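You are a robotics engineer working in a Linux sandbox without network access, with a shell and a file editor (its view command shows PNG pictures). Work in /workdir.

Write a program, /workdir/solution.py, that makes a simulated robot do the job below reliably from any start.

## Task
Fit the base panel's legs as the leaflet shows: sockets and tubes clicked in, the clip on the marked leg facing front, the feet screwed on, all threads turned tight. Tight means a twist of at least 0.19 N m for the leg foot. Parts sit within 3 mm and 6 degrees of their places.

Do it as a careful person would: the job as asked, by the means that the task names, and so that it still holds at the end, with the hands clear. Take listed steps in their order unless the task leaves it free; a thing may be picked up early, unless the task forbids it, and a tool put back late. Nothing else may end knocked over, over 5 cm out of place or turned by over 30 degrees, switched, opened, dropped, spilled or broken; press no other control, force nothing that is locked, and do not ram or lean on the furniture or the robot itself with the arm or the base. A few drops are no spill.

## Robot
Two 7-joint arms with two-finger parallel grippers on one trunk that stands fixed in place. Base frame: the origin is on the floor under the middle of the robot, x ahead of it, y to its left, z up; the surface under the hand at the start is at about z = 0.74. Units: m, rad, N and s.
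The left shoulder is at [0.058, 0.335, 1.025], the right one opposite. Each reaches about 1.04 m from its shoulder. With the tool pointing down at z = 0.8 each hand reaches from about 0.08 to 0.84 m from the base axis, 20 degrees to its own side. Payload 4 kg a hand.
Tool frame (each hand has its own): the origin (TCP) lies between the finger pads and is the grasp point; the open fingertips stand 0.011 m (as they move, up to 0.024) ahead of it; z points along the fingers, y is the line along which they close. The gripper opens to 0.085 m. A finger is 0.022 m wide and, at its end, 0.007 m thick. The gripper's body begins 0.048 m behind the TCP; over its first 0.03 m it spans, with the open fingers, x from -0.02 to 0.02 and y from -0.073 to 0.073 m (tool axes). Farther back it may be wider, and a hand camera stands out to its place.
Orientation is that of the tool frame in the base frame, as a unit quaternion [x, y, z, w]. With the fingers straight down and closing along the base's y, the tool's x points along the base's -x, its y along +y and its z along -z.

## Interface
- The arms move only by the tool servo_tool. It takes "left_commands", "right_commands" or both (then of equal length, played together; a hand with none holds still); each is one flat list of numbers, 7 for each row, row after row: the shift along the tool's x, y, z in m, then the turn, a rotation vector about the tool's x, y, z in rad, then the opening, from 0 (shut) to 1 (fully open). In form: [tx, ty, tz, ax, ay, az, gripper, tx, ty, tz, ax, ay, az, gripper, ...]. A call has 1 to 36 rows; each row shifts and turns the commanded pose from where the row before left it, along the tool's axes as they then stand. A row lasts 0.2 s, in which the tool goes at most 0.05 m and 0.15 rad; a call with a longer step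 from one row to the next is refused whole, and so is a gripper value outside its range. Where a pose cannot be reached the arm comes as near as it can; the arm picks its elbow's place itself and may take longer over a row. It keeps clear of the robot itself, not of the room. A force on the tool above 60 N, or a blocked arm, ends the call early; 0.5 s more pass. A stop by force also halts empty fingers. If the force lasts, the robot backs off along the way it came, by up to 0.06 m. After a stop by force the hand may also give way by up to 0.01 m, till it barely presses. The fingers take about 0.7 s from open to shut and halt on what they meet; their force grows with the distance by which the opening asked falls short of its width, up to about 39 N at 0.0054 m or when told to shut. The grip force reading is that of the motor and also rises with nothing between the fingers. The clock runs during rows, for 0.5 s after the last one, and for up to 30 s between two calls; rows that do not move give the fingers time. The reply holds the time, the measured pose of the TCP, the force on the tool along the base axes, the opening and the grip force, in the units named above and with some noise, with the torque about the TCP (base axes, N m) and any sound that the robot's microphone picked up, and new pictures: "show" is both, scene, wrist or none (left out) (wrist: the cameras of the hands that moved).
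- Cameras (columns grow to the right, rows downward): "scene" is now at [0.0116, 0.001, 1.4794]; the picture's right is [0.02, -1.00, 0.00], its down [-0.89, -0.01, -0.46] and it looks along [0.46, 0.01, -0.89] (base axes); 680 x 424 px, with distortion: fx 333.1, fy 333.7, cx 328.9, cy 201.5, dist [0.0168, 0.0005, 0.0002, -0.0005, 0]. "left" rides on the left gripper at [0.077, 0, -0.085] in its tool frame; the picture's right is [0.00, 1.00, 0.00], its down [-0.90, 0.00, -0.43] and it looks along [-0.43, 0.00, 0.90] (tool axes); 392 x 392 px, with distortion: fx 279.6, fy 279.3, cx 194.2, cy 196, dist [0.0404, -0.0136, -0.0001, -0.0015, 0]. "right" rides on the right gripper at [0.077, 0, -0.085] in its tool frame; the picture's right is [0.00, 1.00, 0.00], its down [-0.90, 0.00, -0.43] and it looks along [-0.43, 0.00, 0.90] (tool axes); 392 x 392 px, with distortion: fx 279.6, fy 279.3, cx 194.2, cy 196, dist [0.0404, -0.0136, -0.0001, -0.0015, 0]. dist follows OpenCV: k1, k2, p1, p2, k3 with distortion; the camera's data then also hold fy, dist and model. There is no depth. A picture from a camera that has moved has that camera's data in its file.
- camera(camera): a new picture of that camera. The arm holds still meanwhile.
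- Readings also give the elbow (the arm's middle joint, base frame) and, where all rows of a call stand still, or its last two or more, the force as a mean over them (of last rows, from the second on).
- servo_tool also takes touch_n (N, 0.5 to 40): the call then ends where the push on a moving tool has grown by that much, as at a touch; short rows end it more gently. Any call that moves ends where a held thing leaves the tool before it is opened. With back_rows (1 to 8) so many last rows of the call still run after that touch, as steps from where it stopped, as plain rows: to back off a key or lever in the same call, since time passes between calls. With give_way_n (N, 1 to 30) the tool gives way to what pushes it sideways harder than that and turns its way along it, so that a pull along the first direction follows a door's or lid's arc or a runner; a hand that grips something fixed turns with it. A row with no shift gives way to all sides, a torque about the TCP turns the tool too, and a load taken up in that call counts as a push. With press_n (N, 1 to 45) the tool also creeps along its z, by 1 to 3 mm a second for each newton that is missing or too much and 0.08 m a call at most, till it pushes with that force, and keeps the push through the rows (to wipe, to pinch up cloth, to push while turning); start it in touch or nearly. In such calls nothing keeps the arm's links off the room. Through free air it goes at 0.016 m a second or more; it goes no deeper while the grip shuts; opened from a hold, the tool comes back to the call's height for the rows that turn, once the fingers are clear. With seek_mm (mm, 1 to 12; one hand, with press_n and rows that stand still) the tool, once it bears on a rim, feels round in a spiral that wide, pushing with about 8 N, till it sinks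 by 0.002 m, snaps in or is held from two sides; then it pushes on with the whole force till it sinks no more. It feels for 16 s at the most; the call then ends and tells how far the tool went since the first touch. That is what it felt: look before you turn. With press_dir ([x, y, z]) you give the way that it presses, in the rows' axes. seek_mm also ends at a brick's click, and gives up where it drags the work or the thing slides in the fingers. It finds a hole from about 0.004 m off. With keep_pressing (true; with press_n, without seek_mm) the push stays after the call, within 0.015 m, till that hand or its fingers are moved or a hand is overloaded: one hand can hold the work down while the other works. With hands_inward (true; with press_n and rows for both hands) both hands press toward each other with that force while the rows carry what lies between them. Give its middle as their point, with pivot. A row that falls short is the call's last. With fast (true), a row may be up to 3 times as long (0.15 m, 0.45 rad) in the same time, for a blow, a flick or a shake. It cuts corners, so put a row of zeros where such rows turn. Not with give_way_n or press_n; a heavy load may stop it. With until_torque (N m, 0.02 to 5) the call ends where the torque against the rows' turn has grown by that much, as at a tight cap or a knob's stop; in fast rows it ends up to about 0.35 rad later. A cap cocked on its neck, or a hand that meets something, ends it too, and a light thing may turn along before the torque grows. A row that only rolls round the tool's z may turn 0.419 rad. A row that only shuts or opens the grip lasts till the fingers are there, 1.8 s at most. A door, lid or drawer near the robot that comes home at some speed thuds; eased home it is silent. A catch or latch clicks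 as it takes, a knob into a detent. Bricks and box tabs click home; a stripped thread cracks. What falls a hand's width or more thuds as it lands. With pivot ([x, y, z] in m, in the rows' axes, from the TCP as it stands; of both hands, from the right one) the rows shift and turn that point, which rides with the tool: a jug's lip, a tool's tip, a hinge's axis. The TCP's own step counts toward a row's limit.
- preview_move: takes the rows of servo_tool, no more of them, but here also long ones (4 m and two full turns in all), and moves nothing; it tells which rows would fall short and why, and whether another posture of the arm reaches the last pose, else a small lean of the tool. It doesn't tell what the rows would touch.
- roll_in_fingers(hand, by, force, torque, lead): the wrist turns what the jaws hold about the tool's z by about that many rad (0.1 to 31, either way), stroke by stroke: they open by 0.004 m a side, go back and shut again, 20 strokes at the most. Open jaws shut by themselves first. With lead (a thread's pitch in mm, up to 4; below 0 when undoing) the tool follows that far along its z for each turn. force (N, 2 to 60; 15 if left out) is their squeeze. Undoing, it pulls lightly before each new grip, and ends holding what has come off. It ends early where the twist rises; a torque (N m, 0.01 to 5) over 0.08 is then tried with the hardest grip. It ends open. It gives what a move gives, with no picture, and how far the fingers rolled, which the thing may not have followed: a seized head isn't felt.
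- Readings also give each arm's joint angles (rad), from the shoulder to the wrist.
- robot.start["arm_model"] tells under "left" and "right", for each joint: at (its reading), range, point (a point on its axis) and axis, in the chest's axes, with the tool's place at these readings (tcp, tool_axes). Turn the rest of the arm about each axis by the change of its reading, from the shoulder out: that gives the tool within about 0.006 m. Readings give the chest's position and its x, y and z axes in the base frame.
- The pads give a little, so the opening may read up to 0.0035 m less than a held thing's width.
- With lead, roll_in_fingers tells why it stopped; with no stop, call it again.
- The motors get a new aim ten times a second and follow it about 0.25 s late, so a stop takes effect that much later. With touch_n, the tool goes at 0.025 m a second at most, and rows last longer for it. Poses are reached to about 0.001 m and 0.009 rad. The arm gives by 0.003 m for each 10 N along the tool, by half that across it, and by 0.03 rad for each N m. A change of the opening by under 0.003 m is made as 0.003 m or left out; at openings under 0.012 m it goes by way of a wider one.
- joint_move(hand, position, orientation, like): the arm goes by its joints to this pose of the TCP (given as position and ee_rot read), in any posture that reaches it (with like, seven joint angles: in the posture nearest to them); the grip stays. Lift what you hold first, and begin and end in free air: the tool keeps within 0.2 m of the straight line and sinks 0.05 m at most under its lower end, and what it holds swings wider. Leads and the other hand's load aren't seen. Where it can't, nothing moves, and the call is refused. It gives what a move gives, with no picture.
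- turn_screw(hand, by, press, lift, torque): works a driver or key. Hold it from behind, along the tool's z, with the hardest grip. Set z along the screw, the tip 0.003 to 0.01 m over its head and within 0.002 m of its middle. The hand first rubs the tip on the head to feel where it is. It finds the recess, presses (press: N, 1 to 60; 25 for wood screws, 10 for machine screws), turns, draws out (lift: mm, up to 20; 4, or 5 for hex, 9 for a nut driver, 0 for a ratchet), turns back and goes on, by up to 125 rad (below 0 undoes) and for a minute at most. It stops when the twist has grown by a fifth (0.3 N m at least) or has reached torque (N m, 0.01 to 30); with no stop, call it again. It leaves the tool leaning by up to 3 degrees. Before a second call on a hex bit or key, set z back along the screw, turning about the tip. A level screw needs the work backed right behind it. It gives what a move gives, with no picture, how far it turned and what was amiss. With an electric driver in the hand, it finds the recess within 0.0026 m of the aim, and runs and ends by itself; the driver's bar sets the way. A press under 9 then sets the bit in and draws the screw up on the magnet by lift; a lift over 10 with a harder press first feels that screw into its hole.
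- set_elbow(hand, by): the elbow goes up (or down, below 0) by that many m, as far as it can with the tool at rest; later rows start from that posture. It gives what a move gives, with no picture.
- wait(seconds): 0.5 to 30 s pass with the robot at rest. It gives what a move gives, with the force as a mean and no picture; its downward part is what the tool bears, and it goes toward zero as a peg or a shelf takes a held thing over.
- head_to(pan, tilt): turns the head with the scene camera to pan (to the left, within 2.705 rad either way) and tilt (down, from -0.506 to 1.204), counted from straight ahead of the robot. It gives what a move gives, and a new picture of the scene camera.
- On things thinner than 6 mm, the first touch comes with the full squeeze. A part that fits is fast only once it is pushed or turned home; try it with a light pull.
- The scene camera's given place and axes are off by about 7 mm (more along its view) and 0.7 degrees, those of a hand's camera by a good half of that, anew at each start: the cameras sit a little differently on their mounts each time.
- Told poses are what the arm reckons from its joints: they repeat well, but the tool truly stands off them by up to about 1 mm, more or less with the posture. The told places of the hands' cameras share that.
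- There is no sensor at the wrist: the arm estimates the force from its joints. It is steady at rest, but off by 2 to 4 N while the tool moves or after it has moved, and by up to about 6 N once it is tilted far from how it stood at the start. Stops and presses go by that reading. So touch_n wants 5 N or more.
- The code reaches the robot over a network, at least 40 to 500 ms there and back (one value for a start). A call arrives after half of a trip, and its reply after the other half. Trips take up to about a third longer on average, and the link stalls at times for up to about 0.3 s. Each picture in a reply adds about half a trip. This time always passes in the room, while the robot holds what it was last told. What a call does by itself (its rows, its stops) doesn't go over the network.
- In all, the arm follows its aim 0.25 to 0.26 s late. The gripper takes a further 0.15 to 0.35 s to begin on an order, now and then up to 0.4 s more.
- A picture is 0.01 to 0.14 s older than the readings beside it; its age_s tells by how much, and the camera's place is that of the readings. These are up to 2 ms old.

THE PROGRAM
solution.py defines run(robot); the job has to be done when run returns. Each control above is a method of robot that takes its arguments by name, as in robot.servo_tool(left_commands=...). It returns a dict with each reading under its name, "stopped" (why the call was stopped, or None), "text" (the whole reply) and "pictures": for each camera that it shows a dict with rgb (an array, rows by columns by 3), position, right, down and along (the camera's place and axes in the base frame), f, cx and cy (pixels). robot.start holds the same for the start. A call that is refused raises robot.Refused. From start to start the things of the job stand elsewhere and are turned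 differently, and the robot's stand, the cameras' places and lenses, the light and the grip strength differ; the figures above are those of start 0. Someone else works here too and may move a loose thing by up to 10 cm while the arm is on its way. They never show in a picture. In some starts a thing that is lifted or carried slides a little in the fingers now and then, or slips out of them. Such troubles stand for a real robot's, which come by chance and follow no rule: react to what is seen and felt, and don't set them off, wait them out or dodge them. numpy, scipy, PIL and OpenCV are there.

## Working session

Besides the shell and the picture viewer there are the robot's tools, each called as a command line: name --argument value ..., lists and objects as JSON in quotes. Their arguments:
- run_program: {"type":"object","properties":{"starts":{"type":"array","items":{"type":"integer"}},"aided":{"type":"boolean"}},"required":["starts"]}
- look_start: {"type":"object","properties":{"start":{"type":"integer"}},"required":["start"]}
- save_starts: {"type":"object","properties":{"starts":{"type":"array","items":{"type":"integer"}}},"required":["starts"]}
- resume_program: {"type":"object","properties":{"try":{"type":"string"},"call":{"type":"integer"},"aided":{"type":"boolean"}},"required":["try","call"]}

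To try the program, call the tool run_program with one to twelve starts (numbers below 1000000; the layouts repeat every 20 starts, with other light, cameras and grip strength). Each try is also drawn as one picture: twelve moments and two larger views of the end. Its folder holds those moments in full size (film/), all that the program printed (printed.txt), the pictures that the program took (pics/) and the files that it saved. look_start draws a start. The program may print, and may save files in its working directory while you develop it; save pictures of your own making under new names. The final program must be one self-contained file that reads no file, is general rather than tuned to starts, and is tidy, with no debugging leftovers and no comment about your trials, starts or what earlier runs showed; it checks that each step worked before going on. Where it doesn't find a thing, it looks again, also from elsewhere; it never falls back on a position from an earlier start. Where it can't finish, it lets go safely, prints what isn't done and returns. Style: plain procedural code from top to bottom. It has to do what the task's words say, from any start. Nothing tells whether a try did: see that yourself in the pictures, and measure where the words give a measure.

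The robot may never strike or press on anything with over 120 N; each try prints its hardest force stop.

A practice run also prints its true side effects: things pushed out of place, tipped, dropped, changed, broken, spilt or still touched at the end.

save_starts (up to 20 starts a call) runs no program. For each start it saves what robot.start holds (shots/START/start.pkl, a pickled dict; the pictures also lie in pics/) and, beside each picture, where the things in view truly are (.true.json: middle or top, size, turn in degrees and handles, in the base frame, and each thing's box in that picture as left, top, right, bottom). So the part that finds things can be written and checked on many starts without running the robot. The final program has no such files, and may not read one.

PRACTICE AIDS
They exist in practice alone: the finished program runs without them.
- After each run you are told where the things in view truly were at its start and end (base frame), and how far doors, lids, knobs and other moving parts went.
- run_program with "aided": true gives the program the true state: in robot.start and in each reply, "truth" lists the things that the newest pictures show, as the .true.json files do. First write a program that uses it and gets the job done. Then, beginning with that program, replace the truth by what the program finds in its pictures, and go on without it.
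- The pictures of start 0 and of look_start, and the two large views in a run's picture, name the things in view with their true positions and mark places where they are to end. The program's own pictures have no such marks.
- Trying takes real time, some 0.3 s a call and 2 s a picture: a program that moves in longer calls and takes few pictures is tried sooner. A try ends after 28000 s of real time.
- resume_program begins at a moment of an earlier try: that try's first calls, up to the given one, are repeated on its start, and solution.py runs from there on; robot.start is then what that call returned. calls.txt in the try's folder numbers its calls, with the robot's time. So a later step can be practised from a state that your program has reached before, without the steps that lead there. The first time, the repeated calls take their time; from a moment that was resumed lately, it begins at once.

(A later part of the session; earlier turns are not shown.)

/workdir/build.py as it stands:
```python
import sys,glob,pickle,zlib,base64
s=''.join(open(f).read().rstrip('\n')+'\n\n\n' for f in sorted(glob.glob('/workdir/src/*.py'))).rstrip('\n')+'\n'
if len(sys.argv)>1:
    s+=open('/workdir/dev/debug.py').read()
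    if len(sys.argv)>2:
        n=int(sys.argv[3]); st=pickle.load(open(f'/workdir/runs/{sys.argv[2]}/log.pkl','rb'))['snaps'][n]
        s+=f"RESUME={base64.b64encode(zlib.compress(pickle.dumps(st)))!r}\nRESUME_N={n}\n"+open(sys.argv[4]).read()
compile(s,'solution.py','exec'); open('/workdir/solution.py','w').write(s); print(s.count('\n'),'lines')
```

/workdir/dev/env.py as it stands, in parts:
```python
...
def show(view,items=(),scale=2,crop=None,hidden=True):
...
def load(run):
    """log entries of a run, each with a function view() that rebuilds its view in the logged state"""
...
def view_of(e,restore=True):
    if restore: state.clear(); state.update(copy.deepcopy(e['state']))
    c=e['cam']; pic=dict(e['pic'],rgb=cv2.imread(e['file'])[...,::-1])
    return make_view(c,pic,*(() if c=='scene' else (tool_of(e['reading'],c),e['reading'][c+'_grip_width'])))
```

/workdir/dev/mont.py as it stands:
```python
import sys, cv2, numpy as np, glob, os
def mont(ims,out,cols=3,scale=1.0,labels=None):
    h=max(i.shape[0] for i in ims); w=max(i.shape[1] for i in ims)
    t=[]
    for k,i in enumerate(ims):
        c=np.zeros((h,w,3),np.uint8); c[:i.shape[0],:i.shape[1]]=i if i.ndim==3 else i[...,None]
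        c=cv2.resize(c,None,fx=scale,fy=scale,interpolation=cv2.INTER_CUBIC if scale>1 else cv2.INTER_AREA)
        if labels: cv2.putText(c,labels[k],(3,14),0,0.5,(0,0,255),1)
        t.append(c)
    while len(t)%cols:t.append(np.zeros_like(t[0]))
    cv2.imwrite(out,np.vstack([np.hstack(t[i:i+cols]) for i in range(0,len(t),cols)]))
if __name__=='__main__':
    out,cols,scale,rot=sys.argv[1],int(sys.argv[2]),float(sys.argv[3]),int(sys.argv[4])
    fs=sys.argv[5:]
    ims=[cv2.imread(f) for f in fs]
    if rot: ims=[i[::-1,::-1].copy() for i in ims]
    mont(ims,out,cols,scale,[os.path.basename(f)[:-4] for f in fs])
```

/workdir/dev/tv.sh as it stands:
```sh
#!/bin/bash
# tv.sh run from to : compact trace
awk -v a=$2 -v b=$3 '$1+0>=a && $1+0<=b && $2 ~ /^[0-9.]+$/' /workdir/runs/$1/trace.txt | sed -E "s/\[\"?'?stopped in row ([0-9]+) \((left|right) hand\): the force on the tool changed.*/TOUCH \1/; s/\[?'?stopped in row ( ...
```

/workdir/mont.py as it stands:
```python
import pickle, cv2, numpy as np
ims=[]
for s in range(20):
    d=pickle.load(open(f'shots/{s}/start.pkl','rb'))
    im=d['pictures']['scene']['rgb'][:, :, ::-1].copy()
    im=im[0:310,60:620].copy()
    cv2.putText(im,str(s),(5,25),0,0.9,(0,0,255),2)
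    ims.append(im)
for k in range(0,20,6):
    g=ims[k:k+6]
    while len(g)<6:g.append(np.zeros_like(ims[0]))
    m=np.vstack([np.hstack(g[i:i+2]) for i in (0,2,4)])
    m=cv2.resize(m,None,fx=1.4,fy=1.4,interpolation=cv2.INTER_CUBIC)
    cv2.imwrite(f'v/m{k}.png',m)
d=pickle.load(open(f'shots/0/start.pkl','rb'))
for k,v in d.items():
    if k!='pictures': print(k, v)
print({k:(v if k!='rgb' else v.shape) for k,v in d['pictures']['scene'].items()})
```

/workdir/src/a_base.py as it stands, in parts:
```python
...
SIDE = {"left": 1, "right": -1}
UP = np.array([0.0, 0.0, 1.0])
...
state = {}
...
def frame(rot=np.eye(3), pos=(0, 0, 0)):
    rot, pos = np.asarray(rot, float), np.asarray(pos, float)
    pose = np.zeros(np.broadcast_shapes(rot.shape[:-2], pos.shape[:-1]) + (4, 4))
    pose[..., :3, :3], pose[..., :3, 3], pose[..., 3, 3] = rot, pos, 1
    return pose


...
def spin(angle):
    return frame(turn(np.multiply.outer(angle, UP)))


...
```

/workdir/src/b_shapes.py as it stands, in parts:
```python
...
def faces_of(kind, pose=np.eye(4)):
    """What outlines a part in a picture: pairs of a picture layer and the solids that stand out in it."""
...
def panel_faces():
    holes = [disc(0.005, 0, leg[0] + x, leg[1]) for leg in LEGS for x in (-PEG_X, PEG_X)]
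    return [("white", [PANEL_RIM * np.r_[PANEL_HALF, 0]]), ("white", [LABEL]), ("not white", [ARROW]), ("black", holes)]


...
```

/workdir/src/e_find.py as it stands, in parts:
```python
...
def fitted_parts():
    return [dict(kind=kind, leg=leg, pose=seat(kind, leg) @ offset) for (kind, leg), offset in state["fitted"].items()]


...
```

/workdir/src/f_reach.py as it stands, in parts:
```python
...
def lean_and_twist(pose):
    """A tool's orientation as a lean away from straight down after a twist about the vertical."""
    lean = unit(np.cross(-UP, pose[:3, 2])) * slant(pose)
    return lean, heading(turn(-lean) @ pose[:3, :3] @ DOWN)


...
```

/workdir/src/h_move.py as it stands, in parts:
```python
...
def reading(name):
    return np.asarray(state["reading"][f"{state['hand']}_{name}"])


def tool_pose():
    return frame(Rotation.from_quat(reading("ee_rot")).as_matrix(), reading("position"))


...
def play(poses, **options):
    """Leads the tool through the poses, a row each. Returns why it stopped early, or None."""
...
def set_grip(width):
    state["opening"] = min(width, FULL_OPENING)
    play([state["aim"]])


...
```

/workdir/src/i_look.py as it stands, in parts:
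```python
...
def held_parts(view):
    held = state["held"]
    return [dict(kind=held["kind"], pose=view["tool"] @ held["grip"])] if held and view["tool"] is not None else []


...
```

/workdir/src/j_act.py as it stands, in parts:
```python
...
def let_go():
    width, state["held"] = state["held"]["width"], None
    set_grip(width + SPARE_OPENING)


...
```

```bash
cd /workdir; dev/tv.sh 013_start0 118 392 | grep -v -E "close_on/slide|click_home$|press_n: 3\}|locate 1|set_in [0-9]|=====|seat |let_go|set_grip|go calls|panel d|click_home/" | cut -d' ' -f1,3- | cut -c1-150 | sed 's/fit.screw_home .until_torque: 0.35./SCREW/'; cd dev; cat > t1.py <<'E'
from env import *
L=load('013_start3')
for e in L:
    if e['cam']=='left' and e['n'] in(123,208,219,229,240,259): print(e['n'],e['reading']['left_elbow'],e['reading']['left_position'])
ims=[]
for e in L:
    if e['n'] in (196,240,246,259):
        v=view_of(e); ims.append(show(v,[(panel_faces(),state['panel'])]+[(faces_of(q['kind']),q['pose']) for q in fitted_parts()+held_parts(v)],1.1))
mont(ims,'/workdir/v/a.png',4,1)
E
python t1.py
```

```text
 242.2 set_in/slide {touch_n: 7} p [0.2894 0.2013 0.7886] F [-2.3 0.1 1.1] M [-0.06 -0.35 0.01] w 0.0422 j7 -0.681 TOUCH 7
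 242.2 set_in -> True h 1.8
 250.2 take left [0.4839 -0.3465 0.7556] tilt 90 leg 0 cost 3.4
 264.2 locate 2 merit 0.88 err [0.1 0.5 0.8] tilt 89.8/90 n 9
 272.5 grip slant 24 lean 114 w 0.0327 f 38.7 [0.4173 0.5459 -0.0774]
 274.3 see_grip d [0.3 -0.3 -1.4] [0.1 -0.2 -0.2] err [0.2 -0.2 -1.2] tilt 90.0/90
 274.3 put_down
 282.1 put_down/slide {touch_n: 6} p [0.3968 0.1128 0.7897] F [-1.2 1.2 -4.3] M [-0.28 -0.08 -0.01] w 0.0327 j7 1.333 TOUCH 6
 284.7 take left [0.4 0.12 0.7742] tilt 90 leg 1 cost 3.1
 293.3 locate 2 merit 0.93 err [-0.9 -0.8 -0.1] tilt 89.3/90 n 9
 301.1 grip slant 47 lean 42 w 0.0327 f 38.8 [0.7991 0.2958 0.1296]
 302.9 see_grip d [0.9 0.6 -0.2] [-0. -0.1 -0.8] err [1.4 0.5 -1.1] tilt 89.5/90
 309.3 see_grip d [0.1 -0.3 -0.3] [0. 0.2 0.4] err [1. 0.6 -2.2] tilt 0.2/0
 316.1 set_in/slide {touch_n: 7} p [0.4829 -0.0601 0.8406] F [-0.2 0.9 -0.8] M [0.19 -0.25 -0.13] w 0.0327 j7 -2.136 TOUCH 12
 316.1 set_in -> True h 3.3
 318.9 grip_upright
 329.1 grip slant 0 lean 0 w 0.0327 f 38.1 [0.2247 0.2192 -0.1568]
 339.9 take left [0.4889 -0.2041 0.7573] tilt 90 leg 0 cost 5.3
 353.1 !! locate the tube is not where it was
 353.1 !! take the tube is not where it was
 353.1 !! fit_next the tube is not where it was
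 353.1 back_off
 355.1 survey
 362.8 take right [0.5391 -0.2697 0.7561] tilt 90 leg 3 cost 4.5
 375.2 locate 2 merit 0.89 err [-2.7 -0.2 -2.1] tilt 91.6/90 n 7
 383.9 grip slant 32 lean 60 w 0.0327 f 39.0 [0.4607 -0.8777 0.3054]
 385.7 see_grip d [0.6 1.1 -1.9] [-0.1 1.2 -0.1] err [-1.3 -0.5 -0.1] tilt 90.4/90
 393.4 see_grip d [0.6 -0.1 -2.2] [0. 0.4 -0.1] err [1.7 -1. -1.2] tilt 0.4/0
 400.0 set_in/slide {touch_n: 7} p [0.3165 -0.0742 0.8355] F [0.8 -0.6 0.7] M [-0.16 0.02 0.16] w 0.0327 j7 1.665 TOUCH 11
 400.0 set_in -> True h 3.0
 402.6 grip_upright
 413.6 grip slant 0 lean 0 w 0.0327 f 39.0 [0.2364 -0.5729 0.3655]
 422.1 take left [0.5494 0.3504 0.7892] tilt 0 leg 2 cost 0.6
 439.0 locate 2 merit 0.95 err [0.7 0.2 1.3] tilt 0.3/0 n 6
 447.1 grip slant 0 lean 0 w 0.0327 f 39.4 [-0.5586 -0.3263 0.4773]
 448.9 see_grip d [0.3 0.4 -0.7] [0.1 -0.7 -0.2] err [1.8 -0.1 -1.8] tilt 1.1/0
 452.0 see_grip d [0.1 -0.4 -0.7] [0.1 -0.2 -0.6] err [1.5 0.5 -2.9] tilt 0.4/1
 458.6 set_in/slide {touch_n: 7} p [0.464 0.218 0.8345] F [-2.8 0.8 0.7] M [-0.02 -0.52 -0.07] w 0.0327 j7 -0.133 TOUCH 11
 458.6 set_in -> True h 4.4
 466.6 take left [0.5028 0.415 0.756] tilt 90 leg 2 cost 3.8
 473.3 locate 2 merit 0.86 err [-1.1 -0.3 -0.6] tilt 90.9/90 n 5
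 481.4 grip slant 43 lean 48 w 0.0327 f 38.8 [0.1076 0.2827 -0.2242]
 483.2 see_grip d [0.1 -0.7 -1.9] [0.1 0.5 0.2] err [-0.3 0.3 -0.2] tilt 90.4/90
 489.2 see_grip d [0.3 0.1 0.1] [-0. 0.1 0.3] err [0.9 0. -1.1] tilt 0.2/0
 495.8 set_in/slide {touch_n: 7} p [0.2912 0.2104 0.8387] F [-3.6 2. -0.3] M [-0.33 -0.2 0.38] w 0.0327 j7 1.758 TOUCH 11
 495.8 set_in -> True h 2.2
 498.4 grip_upright
 508.6 grip slant 0 lean 0 w 0.0327 f 39.4 [-0.4317 0.1379 -0.0637]
 516.6 take left [0.5348 0.5044 0.7487] tilt 0 leg 2 cost 0.4
 525.7 locate 2 merit 0.93 err [-0.8 -0. -0.9] tilt 0.6/0 yaw 0.1 n 4
 533.2 grip slant 1 lean 0 w 0.0604 f 38.6 [0.3076 0.4747 -0.2656]
 535.0 see_grip d [-0.4 0.1 0.3] [-0.4 1.3 0.2] err [-0.8 -0.1 1.6] tilt 1.9/0 yaw -0.1
 539.0 see_grip d [-0.3 -0.2 -0.1] [-0.2 -1.2 0.1] err [-0.2 0. 0.6] tilt 1.4/2 yaw -0.3
 544.4 set_in/slide {touch_n: 7} p [0.2767 0.2005 0.8829] F [-1.6 0.9 -3.] M [-0.14 -0.26 -0.21] w 0.0604 j7 0.492 TOUCH 5
 546.2 set_in/press {press_n: 12} p [0.2769 0.2003 0.8593] F [-1.9 3.1 -0.6] M [-0.45 -0.2 -0.06] w 0.0604 j7 0.38
 549.4 set_in/slide {touch_n: 7} p [0.2767 0.2003 0.8246] F [-4.1 0.8 3.7] M [-0.21 -0.51 -0.11] w 0.0604 j7 0.209
 549.4 set_in -> True h 15.3
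 552.2 take left [0.3851 -0.2627 0.7731] tilt 0 leg 0 cost 0.1
 562.7 locate 2 merit 0.98 err [0.1 0. 0.8] tilt 0.6/0 n 4
 571.0 grip slant 1 lean 0 w 0.0578 f 38.5 [-0.4381 0.3182 -0.3406]
 572.8 see_grip d [0.3 0.2 0.5] [0. 0.1 -0.4] err [1.2 -0.2 -0.1] tilt 0.7/0
 577.3 set_in/go p [0.4122 0.165 0.934] F [-2.1 0.6 -1.5] M [-0.24 -0.36 -0.25] w 0.0046 j7 -0.49 [heard: thud, stopped in row 18 (left hand): the hel
 577.3 !! play the foot has slipped out of the fingers
 577.3 !! go the foot has slipped out of the fingers
 577.3 !! set_in the foot has slipped out of the fingers
 577.3 !! fit_next the foot has slipped out of the fingers
 577.3 back_off
 578.7 survey
 585.3 take left [0.3684 0.0094 0.7794] tilt 67 leg 1 cost 3.3
 594.2 off look_at/go 24 [2.8 -1.5 -0.9] [0.003 0.004 -0.009] q0 [-1.347 0.143 -0.468 1.613 0.07 1.403 1.922] q [0.393 0.67 -0.606 1.562 0.372 1.101 -
 599.0 locate 2 merit 0.91 err [-0.8 -0.4 -0.2] tilt 65.7/66 n 4
 606.9 grip slant 18 lean 48 w 0.0574 f 38.5 [0.2903 0.0469 0.5045]
 608.8 see_grip d [0.2 -0.9 0.6] [-0. 0.2 1.3] err [0.4 0.1 0.5] tilt 65.5/66
 613.4 see_grip d [-4.2 0.7 3.2] [0. -0.4 -1.1] err [0.5 0.7 -1.5] tilt 0.9/1
 619.1 set_in/slide {touch_n: 7} p [0.4917 -0.049 0.9114] F [-3.1 1.3 0.3] M [-0.2 -0.19 0.34] w 0.0574 j7 1.471 TOUCH 7
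 619.1 set_in -> True h 17.2
 621.7 grip_upright
 631.7 grip slant 0 lean 0 w 0.0574 f 38.7 [-0.1083 0.3149 0.9953]
 631.7 screw_home
 634.5 SCREW p [0.4899 -0.0514 0.9069] F [-2.9 2.3 0.7] M [-0.49 -0.58 -0.09] w 0.0574 j7 2.487
 641.0 fit/screw_home p [0.4898 -0.0506 0.906] F [-3. 0.3 0.6] M [0.03 -0.55 -0.23] w 0.073 j7 -1.56
 652.4 SCREW p [0.4894 -0.0514 0.904] F [-1. -0.9 -1.5] M [0.18 -0.15 -0.13] w 0.0578 j7 2.187
 653.5 SCREW p [0.4894 -0.0512 0.9037] F [-2.7 1. -1.1] M [-0.2 -0.33 -0.05] w 0.0578 j7 2.543
 660.2 fit/screw_home p [0.4901 -0.0518 0.9038] F [-1.6 2.6 1.1] M [-0.37 -0.22 -0.31] w 0.0718 j7 -2.105
 665.8 SCREW p [0.4894 -0.0517 0.9029] F [-2.2 1.2 -0.7] M [-0.31 -0.31 -0.11] w 0.0578 j7 -0.658 TORQUE 12
 671.2 SCREW p [0.4899 -0.0515 0.9007] F [-1.6 3.2 0.1] M [0.15 0.01 -0.08] w 0.0578 j7 2.332
 678.0 fit/screw_home p [0.4895 -0.0516 0.9001] F [-3.5 1.2 1.5] M [-0.37 -0.6 -0.06] w 0.0718 j7 -2.244
 687.5 SCREW p [0.49 -0.0514 0.8974] F [-2.9 1.3 1.] M [-0.17 -0.47 -0.01] w 0.0578 j7 2.227
 688.7 SCREW p [0.4902 -0.0514 0.8972] F [-1.1 1. 3.3] M [-0.04 -0.36 -0.02] w 0.0578 j7 2.588
 695.6 fit/screw_home p [0.4894 -0.0519 0.8967] F [-2.8 1. -0.5] M [-0.17 -0.33 -0.18] w 0.0718 j7 -2.213
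 707.1 SCREW p [0.4899 -0.0511 0.894] F [-3. 1.4 2.5] M [0.07 -0.38 -0.04] w 0.0578 j7 2.26
 713.6 fit/screw_home p [0.4898 -0.0528 0.893] F [-3.2 0. -1.2] M [-0.02 -0.56 -0.09] w 0.0718 j7 -2.307
 718.4 SCREW p [0.4892 -0.0519 0.8925] F [-3.3 0.7 -1.3] M [-0.13 -0.42 0.02] w 0.0574 j7 -0.962 TORQUE 11
 721.2 take left [0.3 -0.1776 0.7736] tilt 0 leg 0 cost 0.0
 731.2 locate 2 merit 0.86 err [-0.4 0.4 0.5] tilt 0.3/0 n 3
 739.0 grip slant 0 lean 0 w 0.0578 f 38.5 [0.3954 -0.0387 0.6677]
 740.8 see_grip d [1.2 -0.2 -0.6] [-0. 1.1 0.3] err [1.2 -0.1 -0.6] tilt 0.8/0
 746.2 see_grip d [-0.2 -0.1 0.1] [-0.1 0. -0.9] err [0.8 0.1 -0.9] tilt 0.1/1
 751.7 set_in/slide {touch_n: 7} p [0.4662 0.2175 0.9071] F [-2.5 1.4 0.7] M [-0.37 -0.51 -0.05] w 0.0578 j7 -0.075 TOUCH 6
 751.7 set_in -> True h 17.3
 751.7 screw_home
 756.1 SCREW p [0.466 0.2171 0.9049] F [-3.1 0.7 -0.8] M [-0.25 -0.61 -0.15] w 0.0578 j7 2.152
 757.3 SCREW p [0.4656 0.217 0.9047] F [-0.8 2.8 -3.7] M [-0.25 -0.15 -0.16] w 0.0578 j7 2.51
 763.7 fit/screw_home p [0.4653 0.216 0.9048] F [-1.5 2.4 -1.] M [-0.46 -0.4 -0.02] w 0.0718 j7 -1.981
 772.8 SCREW p [0.4659 0.2173 0.9022] F [-2.1 3.8 -1.1] M [-0.08 -0.84 -0.08] w 0.0574 j7 1.99
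 774.5 SCREW p [0.4658 0.2172 0.9017] F [-0.2 1.9 2.6] M [0.07 -0.65 0.07] w 0.0574 j7 2.587
 781.1 fit/screw_home p [0.4652 0.2167 0.9013] F [-2.6 0.2 -1.3] M [-0.05 -0.37 -0.14] w 0.0714 j7 -1.948
 792.6 SCREW p [0.4662 0.2174 0.8985] F [-1.8 5.2 2.1] M [-0.3 -0.86 -0.07] w 0.0574 j7 2.042
 794.0 SCREW p [0.4661 0.2172 0.8981] F [-1.7 1.8 2.2] M [-0.07 -0.49 -0.05] w 0.0574 j7 2.517
 801.3 fit/screw_home p [0.4656 0.2168 0.8979] F [-3.2 0.5 -0.2] M [-0.05 -0.57 -0.24] w 0.073 j7 -2.005
 804.5 SCREW p [0.4659 0.2173 0.8979] F [-2.2 0.3 -2.6] M [-0.02 -0.26 -0.25] w 0.0578 j7 -1.745 TORQUE 4
 814.5 SCREW p [0.4662 0.2174 0.8951] F [-2.9 0.1 -0.7] M [0.03 -0.92 -0.14] w 0.0578 j7 2.005
 816.3 SCREW p [0.4661 0.217 0.8947] F [-3.7 2.4 -0.8] M [-0.7 -0.77 -0.22] w 0.0578 j7 2.477
 822.8 fit/screw_home p [0.466 0.2175 0.8941] F [-1.5 0.2 0.1] M [-0.28 -0.19 -0.3] w 0.0718 j7 -2.023
 837.5 SCREW p [0.4662 0.2175 0.8923] F [-1.6 0.5 -1.2] M [0.07 -0.95 -0.25] w 0.0578 j7 2.021
 837.5 !! screw_home the foot has not come tight
 837.5 !! fit_next the foot has not come tight
 837.5 back_off
 837.5 put_down
 840.6 off put_down/go 9 [-6.5 -7.4 -15.8] [0.001 -0.001 -0.001] q0 [0.86 0.553 0.881 1.854 -0.524 0.977 2.021] q [1.18 0.613 0.946 1.939 -0.606 0.916
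 842.1 put_down/go p [0.403 0.1226 0.8588] F [-9.6 -0.1 6.4] M [0.11 -0.36 -0.23] w 0.06 j7 1.538 [stops so far: 1, the hardest at 65 N, stopped in ro
 842.1 off put_down/go 6 [-2.6 -3.2 -12.5] [0.012 0.002 -0.004] q0 [1.18 0.613 0.946 1.939 -0.606 0.916 1.56] q [1.194 0.606 0.93 1.958 -0.602 0.885 1
 843.9 put_down/go p [0.4033 0.1221 0.8588] F [-11.6 8.1 32.1] M [0.04 -0.67 -0.09] w 0.06 j7 1.531 [stops so far: 1, the hardest at 65 N]
 843.9 off put_down/go 6 [-2.1 -3.5 -12.5] [0.01 0.001 -0.007] q0 [1.194 0.606 0.93 1.958 -0.602 0.885 1.538] q [1.189 0.607 0.925 1.953 -0.599 0.887 
 843.9 !! go the hand has fallen short of its goal
 843.9 !! put_down the hand has fallen short of its goal
 843.9 !! back_off the hand has fallen short of its goal
 843.9 Traceback (most recent call last):
 843.9 end [(clip, 2), (foot, 0), (foot, 1), (socket, 0), (socket, 1), (socket, 2), (socket, 3), (tube, 0), (tube, 1), (tube, 2), (tube, 3)] cpu 50
208 [0.0571, 0.009, 1.2981] [0.3335, -0.1141, 0.9191]
219 [0.1149, -0.01, 1.268] [0.3327, -0.2231, 0.8846]
229 [0.3821, 0.1342, 1.212] [0.61, 0.3219, 0.8595]
240 [-0.02, 0.1159, 1.378] [0.2575, 0.0932, 0.9173]
259 [0.0609, -0.004, 1.2811] [0.4153, 0.0133, 0.943]
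```

View /workdir/v/a.png

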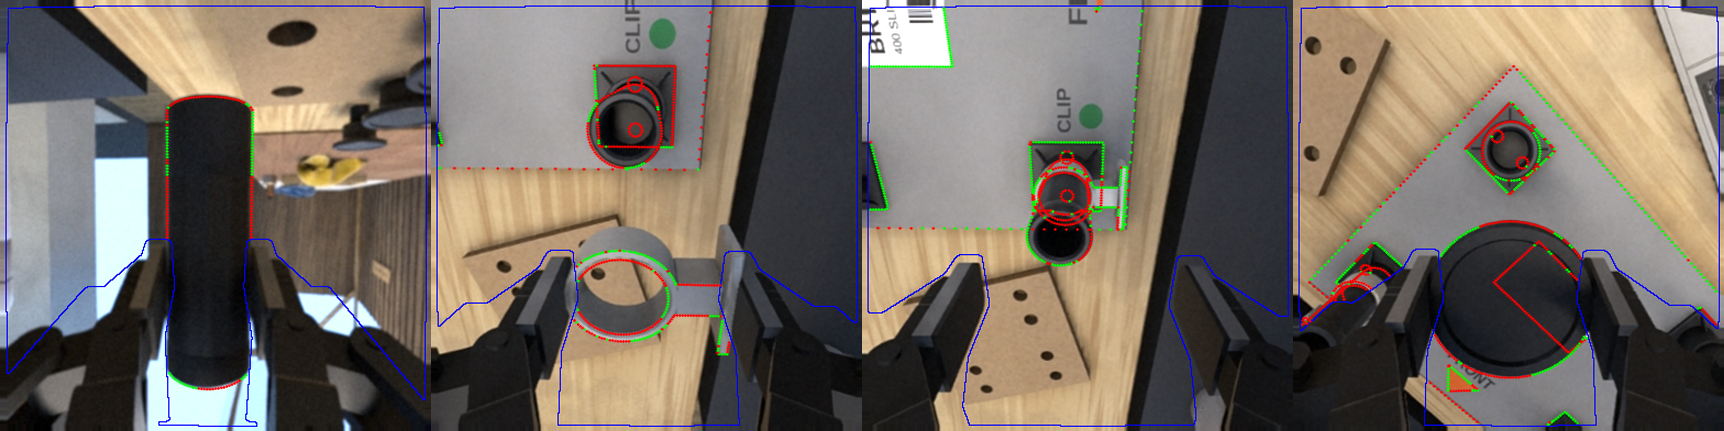

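```bash
cd /workdir; grep -n -E "screw_home$" runs/013_start0/trace.txt runs/013_start3/trace.txt; cat > dev/r_screw.py <<'E'
def _tr(tag):
    T = state['robot'].camera(camera=state['hand'])['truth']; p = reading('position')
    f = min([t for t in T if t['name'] == 'leg foot'], key=lambda t: norm(t['centre'] - p)); o = [t for t in T if t['name'] in ('leg tube',) and norm((t['centre'] - p)[:2]) < 0.02]
    print(tag, 'foot', f['centre'], f['yaw'], 'tube', [t['yaw'] for t in o], 'z', p[2], 'F', reading('ft_force'), 'Mz', reading('moment')[2], 'j7', reading('joint angles')[6], 'roll', round(np.degrees(lean_and_twist(tool_pose())[1]), 1))
def _roll(angle, step, **o):
    a = np.linspace(0, angle, int(np.ceil(angle / step)) + 1)[1:]
    return play(state['aim'] @ spin(a) @ frame(pos=np.outer(a * 0.004 / 2 / np.pi, UP)), **o)
def _back(to=-2.3):
    held = state['held']; let_go(); b = (SIDE[state['hand']] * reading('joint angles')[6] - to) * 1.1
    play(state['aim'] @ spin(-np.linspace(0, b, int(b / 0.4) + 2)[1:])); set_grip(0); state['held'] = held
def resumed():
    _tr('start')
    for i in range(5):
        _back(); _roll(4.6, 0.14); _tr('stroke')
    _back(-1.6); _tr('back')
    for i in range(14):
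        s = _roll(0.3, 0.04, until_torque=0.5); _tr('slow ' + (s or '')[:18])
        if s:
            for k in range(3):
                play([state['aim'] @ spin(0.015)]); _tr('  step')
            if reading('moment')[2] > 0.2: break
    for k in range(5):
        play([state['aim'] @ spin(0.02)]); _tr('  more')
    let_go(); _tr('open')
E

```

```text
runs/013_start0/trace.txt:238: 324  631.7 screw_home
runs/013_start0/trace.txt:281: 367  751.7 screw_home
runs/013_start0/trace.txt:332:  File "solution.py", line 1481, in screw_home
runs/013_start3/trace.txt:194: 262  539.6 screw_home
runs/013_start3/trace.txt:236:  File "solution.py", line 1481, in screw_home
```

```bash
cd /workdir; python build.py d 013_start3 262 dev/r_screw.py
```

```text
1677 lines
```

resume_program --try "013_start3" --call 262 --aided true

```text
start 3: the program ran to its end; ended at 649 s after 66 calls; force stops 0; side effects: none; picture: runs/014_start3/film.png
truly, at the start (base frame, m): unit base panel middle [0.365, -0.087, 0.749], turned -87.0 degrees; leg clip middle [0.582, 0.33, 0.751], turned -89.0 degrees; leg socket middle [0.279, 0.264, 0.761], turned -71.0 degrees; leg tube middle [0.484, 0.177, 0.79], turned -75.0 degrees; leg foot middle [0.388, -0.548, 0.764], turned 145.0 degrees; leg socket middle [0.307, 0.184, 0.761], turned -71.0 degrees; leg tube middle [0.59, -0.256, 0.79], turned -123.0 degrees; leg foot middle [0.486, -0.439, 0.764], turned 80.0 degrees; leg socket middle [0.359, 0.292, 0.761], turned -71.0 degrees; leg tube middle [0.488, 0.247, 0.79], turned -82.0 degrees; leg foot middle [0.388, -0.327, 0.767], turned -90.0 degrees; leg socket middle [0.387, 0.211, 0.761], turned -71.0 degrees; leg tube middle [0.558, -0.337, 0.756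], turned -2.0 degrees; leg foot middle [0.388, -0.412, 0.767], turned -90.0 degrees; leaflet middle [0.709, 0.025, 0.873], turned -105.0 degrees; socket board middle [0.333, 0.238, 0.746], turned -71.0 degrees
truly, at the end (base frame, m): unit base panel middle [0.365, -0.083, 0.749], turned -89.0 degrees; leg socket middle [0.273, 0.051, 0.767], turned 91.0 degrees; leg foot middle [0.388, -0.548, 0.764], turned 145.0 degrees; leg socket middle [0.457, -0.217, 0.767], turned -89.0 degrees; leg tube middle [0.457, -0.217, 0.813], turned 1.0 degrees; leg foot middle [0.486, -0.439, 0.764], turned 80.0 degrees; leg socket middle [0.453, 0.053, 0.767], turned -89.0 degrees; leg tube middle [0.453, 0.053, 0.813], turned -64.0 degrees; leg foot middle [0.453, 0.053, 0.865], turned 30.0 degrees; leg tube middle [0.277, -0.219, 0.813], turned -164.0 degrees; leg foot middle [0.388, -0.412, 0.767], turned -90.0 degrees; leaflet middle [0.709, 0.025, 0.873], turned -105.0 degrees; socket board middle [0.333, 0.238, 0.746], turned -71.0 degrees; foot board middle [0.345, -0.37, 0.752], turned -90.0 degrees
0.052, 0.876] -130.0 tube [-63.0] z 0.8999 F [ 0.5 -0.6  1.4] Mz -0.11 j7 1.913 roll 57.6
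stroke foot [0.451, 0.052, 0.873] -31.0 tube [-63.0] z 0.8969 F [-0.7 -2.3  2.3] Mz -0.1 j7 1.932 roll 58.9
stroke foot [0.452, 0.052, 0.87] 71.0 tube [-63.0] z 0.8932 F [-2.7  0.1  1.6] Mz -0.12 j7 1.93 roll 61.6
stroke foot [0.453, 0.053, 0.867] 167.0 tube [-63.0] z 0.8907 F [-0.6 -1.8  0.4] Mz -0.11 j7 1.925 roll 64.2
back foot [0.452, 0.053, 0.867] 167.0 tube [-63.0] z 0.8903 F [-0.3 -0.8  0.1] Mz -0.01 j7 -1.555 roll -73.9
slow  foot [0.453, 0.053, 0.867] 150.0 tube [-63.0] z 0.8901 F [2.4 0.5 0.1] Mz 0.01 j7 -1.264 roll -91.0
slow  foot [0.453, 0.053, 0.866] 133.0 tube [-63.0] z 0.8903 F [0.8 2.2 0.4] Mz -0.16 j7 -0.977 roll -108.0
slow  foot [0.453, 0.053, 0.866] 117.0 tube [-63.0] z 0.8898 F [1.3 2.7 0.1] Mz -0.09 j7 -0.696 roll -125.1
slow  foot [0.453, 0.053, 0.866] 100.0 tube [-63.0] z 0.8907 F [ 2.9 -0.3  2.9] Mz -0.08 j7 -0.4 roll -142.6
slow  foot [0.452, 0.053, 0.866] 83.0 tube [-63.0] z 0.8904 F [ 1.7 -0.6  2.1] Mz -0.11 j7 -0.119 roll -159.5
slow  foot [0.452, 0.053, 0.866] 66.0 tube [-63.0] z 0.8901 F [ 1.4 -0.7  0.5] Mz -0.08 j7 0.154 roll -177.0
slow  foot [0.451, 0.053, 0.865] 49.0 tube [-63.0] z 0.8897 F [-2.4 -0.6  0.7] Mz 0.05 j7 0.429 roll 165.8
slow  foot [0.451, 0.053, 0.865] 33.0 tube [-63.0] z 0.8896 F [ 0.8 -1.2  1. ] Mz 0.19 j7 0.682 roll 149.2
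slow stopped in row 3 ( foot [0.452, 0.054, 0.865] 32.0 tube [-63.0] z 0.8895 F [ 0.3 -0.1  1.6] Mz -0.1 j7 0.709 roll 146.8
  step foot [0.452, 0.054, 0.865] 31.0 tube [-63.0] z 0.8895 F [0.  0.3 1.4] Mz 0.05 j7 0.71 roll 146.6
  step foot [0.452, 0.054, 0.865] 31.0 tube [-63.0] z 0.8895 F [-0.2 -0.5  1.4] Mz 0.41 j7 0.716 roll 146.4
  step foot [0.452, 0.054, 0.865] 31.0 tube [-63.0] z 0.8895 F [-0.5 -0.7  1.2] Mz 0.71 j7 0.716 roll 146.4
  more foot [0.452, 0.054, 0.865] 31.0 tube [-64.0] z 0.8895 F [ 0.1 -1.3  0.8] Mz 1.24 j7 0.728 roll 145.6
  more foot [0.452, 0.054, 0.865] 31.0 tube [-64.0] z 0.8894 F [2.2 1.  0.8] Mz 1.32 j7 0.735 roll 145.1
  more foot [0.452, 0.054, 0.865] 30.0 tube [-64.0] z 0.8894 F [ 0.9 -0.5  0.3] Mz 1.39 j7 0.757 roll 143.6
  more foot [0.453, 0.053, 0.865] 30.0 tube [-65.0] z 0.8894 F [1.3 0.2 0.7] Mz 1.36 j7 0.771 roll 142.6
  more foot [0.453, 0.053, 0.865] 30.0 tube [-65.0] z 0.8894 F [-0.1  0.4  1.4] Mz 1.35 j7 0.791 roll 141.4
open foot [0.453, 0.053, 0.865] 30.0 tube [-64.0] z 0.8894 F [-0.7  1.1  1.6] Mz -0.18 j7 0.833 roll 138.8
fitted 10 t 649.0 calls 303
```

```bash
cd /workdir; ls; wc -l src/*.py dev/*.py; cat build.py; cat src/a_base.py src/b_shapes.py
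```

```text
build.py
dev
mont.py
pics
runs
shots
solution.py
src
start0
tr.py
v
   108 src/a_base.py
    74 src/b_shapes.py
   212 src/c_vision.py
    63 src/d_panel.py
   256 src/e_find.py
   158 src/f_reach.py
   136 src/g_plan.py
   106 src/h_move.py
   201 src/i_look.py
   197 src/j_act.py
    47 src/z_run.py
    40 dev/cal0.py
    34 dev/col.py
    91 dev/debug.py
    70 dev/env.py
    21 dev/geo.py
    58 dev/lib0.py
    17 dev/mont.py
    79 dev/motion0.py
    30 dev/ortho.py
     0 dev/r_probe.py
    24 dev/r_screw.py
     9 dev/t1.py
    19 dev/t_bias.py
    10 dev/t_board.py
    12 dev/t_cal.py
    25 dev/t_dim.py
     8 dev/t_dim2.py
    39 dev/t_dim3.py
    23 dev/t_end.py
    23 dev/t_find.py
    10 dev/t_fing.py
    48 dev/t_fing2.py
    16 dev/t_plan.py
    24 dev/tone.py
  2288 total
import sys,glob,pickle,zlib,base64
s=''.join(open(f).read().rstrip('\n')+'\n\n\n' for f in sorted(glob.glob('/workdir/src/*.py'))).rstrip('\n')+'\n'
if len(sys.argv)>1:
    s+=open('/workdir/dev/debug.py').read()
    if len(sys.argv)>2:
        n=int(sys.argv[3]); st=pickle.load(open(f'/workdir/runs/{sys.argv[2]}/log.pkl','rb'))['snaps'][n]
        s+=f"RESUME={base64.b64encode(zlib.compress(pickle.dumps(st)))!r}\nRESUME_N={n}\n"+open(sys.argv[4]).read()
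compile(s,'solution.py','exec'); open('/workdir/solution.py','w').write(s); print(s.count('\n'),'lines')
"""Fits the legs of a base panel: sockets, tubes, clip and feet, in the leaflet's order.

Every part has its own frame, with the origin at the end that goes in first and z along its axis,
pointing up once the part is fitted. Poses are 4 x 4 matrices in the base frame, lengths are in m.
"""
import itertools
from contextlib import suppress
from functools import partial

import cv2
import numpy as np
from numpy.lib.stride_tricks import sliding_window_view
from numpy.linalg import inv, norm
from scipy.ndimage import gaussian_filter1d, map_coordinates
from scipy.spatial.transform import Rotation

SIDE = {"left": 1, "right": -1}
UP = np.array([0.0, 0.0, 1.0])
DOWN = np.diag([-1.0, 1.0, -1.0])

# All that the program knows of the robot and the table; run() fills it.
state = {}


class Setback(Exception):
    """A step has not worked; the job goes on after a new look at the table."""


# ---------------------------------------------------------------- geometry

def unit(vector):
    vector = np.asarray(vector, float)
    return vector / np.maximum(norm(vector, axis=-1, keepdims=True), 1e-12)


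def turn(vector):
    return Rotation.from_rotvec(vector).as_matrix()


def rotvec(matrix):
    return Rotation.from_matrix(matrix).as_rotvec()


def frame(rot=np.eye(3), pos=(0, 0, 0)):
    rot, pos = np.asarray(rot, float), np.asarray(pos, float)
    pose = np.zeros(np.broadcast_shapes(rot.shape[:-2], pos.shape[:-1]) + (4, 4))
    pose[..., :3, :3], pose[..., :3, 3], pose[..., 3, 3] = rot, pos, 1
    return pose


def shift(x=0.0, y=0.0, z=0.0):
    return frame(pos=(x, y, z))


def spin(angle):
    return frame(turn(np.multiply.outer(angle, UP)))


def pitch(angle):
    return frame(turn(np.multiply.outer(angle, [0.0, 1.0, 0.0])))


def apply(pose, points):
    return np.asarray(points) @ np.swapaxes(pose[..., :3, :3], -1, -2) + pose[..., None, :3, 3]


def nudge(pose, step, centre):
    """The pose shifted by step[:3] and turned about the centre by step[3:]."""
    rot = cv2.Rodrigues(np.array(step[3:], float))[0]
    return frame(rot, centre + step[:3] - rot @ centre) @ pose


def heading(pose):
    return np.arctan2(pose[1, 0], pose[0, 0])


def tilt(pose):
    return np.arccos(np.clip(pose[2, 2], -1, 1))


def slant(tools):
    """How far the fingers point away from straight down."""
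    return np.arccos(np.clip(-tools[..., 2, 2], -1, 1))


def apart(first, second):
    """The distance and the angle between two poses."""
    step = inv(first) @ second
    return norm(step[..., :3, 3], axis=-1), norm(rotvec(step[..., :3, :3]), axis=-1)


def wrap(angle, period=2 * np.pi):
    return (angle + period / 2) % period - period / 2


def disc(radius, z, x=0.0, y=0.0):
    angle = np.linspace(0, 2 * np.pi, 48, endpoint=False)
    return np.c_[x + radius * np.cos(angle), y + radius * np.sin(angle), np.full(48, z)]


def lathe(*profile):
    return np.vstack([disc(radius, z) for radius, z in profile])


def block(xs, ys, zs):
    return np.array(list(itertools.product(xs, ys, zs)), float)


# ---------------------------------------------------------------- the things

PANEL_HALF = np.array([0.182, 0.14])
PANEL_THICKNESS = 0.018
LEGS = [np.array([x, y, 0.0]) for y in (0.09, -0.09) for x in (-0.135, 0.135)]
PEG_X = 0.016
ARROW = np.array([[-0.022, -0.11, 0], [0.022, -0.11, 0], [0, -0.134, 0]])
LABEL = block((-0.055, 0.055), (-0.01, 0.05), (0,))
PANEL_RIM = np.array([p for p in block(np.linspace(-1, 1, 9), np.linspace(-1, 1, 7), (0,)) if np.abs(p).max() == 1])

RIB = np.vstack([block((-0.0335, 0.0335), (-0.001, 0.001), (0.004,)), block((-0.021, 0.021), (-0.001, 0.001), (0.017,))])
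PEGS = [lathe((0.0047, -0.01), (0.0047, 0)) + (x, 0, 0) for x in (-PEG_X, PEG_X)]

# Each part as convex solids.
SOLIDS = {
    "socket": [block((-0.028, 0.028), (-0.028, 0.028), (0, 0.0038)), lathe((0.021, 0.004), (0.021, 0.027)),
               apply(spin(np.pi / 4), RIB), apply(spin(-np.pi / 4), RIB)] + PEGS,
    "tube": [lathe((0.015, 0), (0.0161, 0.001), (0.0161, 0.099), (0.015, 0.1))],
    "clip": [lathe((0.0206, 0), (0.0206, 0.018)), block((-0.007, 0.007), (-0.037, -0.019), (0, 0.018)),
             block((-0.022, 0.022), (-0.0399, -0.0362), (0, 0.022))],
    "foot": [lathe((0.009, 0.0005), (0.0103, 0.003), (0.0103, 0.022)), lathe((0.0175, 0.022), (0.0175, 0.042)),
             lathe((0.017, 0.041), (0.029, 0.0438), (0.029, 0.047), (0.0285, 0.048))],
}
CLIP_BORE = 0.017
MIDDLE = {"socket": (0, 0, 0.011), "tube": (0, 0, 0.05), "clip": (0, -0.008, 0.01), "foot": (0, 0, 0.03)}
SEAT_HEIGHT = {"socket": 0.0, "tube": 0.005, "clip": 0.028, "foot": 0.083}
COUNT = {"socket": 4, "tube": 4, "clip": 1, "foot": 4}

# The ways a part comes to rest: its roll and pitch, the headings that look different (degrees), and
# how readily that way is believed.
RESTS = {
    "socket": [(0, 0, range(0, 90, 10), 1), (180, 0, range(0, 90, 15), 0.85),
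               (105, 0, range(0, 360, 20), 0.85), (22, 0, range(0, 360, 20), 0.85)],
    "tube": [(0, 0, [0], 1), (0, 90, range(0, 180, 12), 1)],
    "clip": [(0, 0, range(0, 360, 15), 1)],
    "foot": [(0, 0, [0], 1), (0, 180, [0], 0.9), (0, 67, range(0, 360, 20), 1)],
}

BOARD_HALF = 0.078
BOARD_PITCH = 0.085
BOARD_HOLES = block((-0.5, 0.5), (-0.5, 0.5), (0,)) * BOARD_PITCH
LEAFLET_FACE = np.array([[x, y, z] for x, z in ((-0.0965, 0), (0, 0.265)) for y in (-0.21, 0.21)])


def faces_of(kind, pose=np.eye(4)):
    """What outlines a part in a picture: pairs of a picture layer and the solids that stand out in it."""
    if kind != "clip":
        return [("black", SOLIDS[kind])]
    pick = np.max if pose[2, 2] > 0 else np.min
    tops = [solid[solid[:, 2] == pick(solid[:, 2])] for solid in SOLIDS["clip"]]
    return [("white", tops), ("not white", [disc(CLIP_BORE, tops[0][0, 2])])]


def panel_faces():
    holes = [disc(0.005, 0, leg[0] + x, leg[1]) for leg in LEGS for x in (-PEG_X, PEG_X)]
    return [("white", [PANEL_RIM * np.r_[PANEL_HALF, 0]]), ("white", [LABEL]), ("not white", [ARROW]), ("black", holes)]


def fingertip(width):
    """How far the fingertips stand ahead of the grasp point at this opening."""
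    return np.interp(width, (0, 0.033, 0.042, 0.058, 0.072, 0.085), (0.024, 0.023, 0.022, 0.019, 0.0155, 0.011))


def finger_solids(width):
    y, z = width / 2, fingertip(width)
    pad = block((-0.011, 0.011), (y, y + 0.0075), (z - 0.0375, z))
    link = np.vstack([block((-0.008, 0.008), (y + 0.004, y + 0.009), (z - 0.006,)),
                      block((-0.0135, 0.0135), (y, y + 0.015), (z - 0.035,)),
                      block((-0.02, 0.02), (y - 0.004, y + 0.016), (z - 0.05,))])
    knuckle = np.vstack([block((-0.02, 0.02), (y, y + 0.016), (z - 0.04,)),
                         block((-0.02, 0.02), (0.012, y + 0.025), (-0.06,))])
    return [solid * (1, side, 1) for solid in (pad, link, knuckle) for side in (1, -1)]
```

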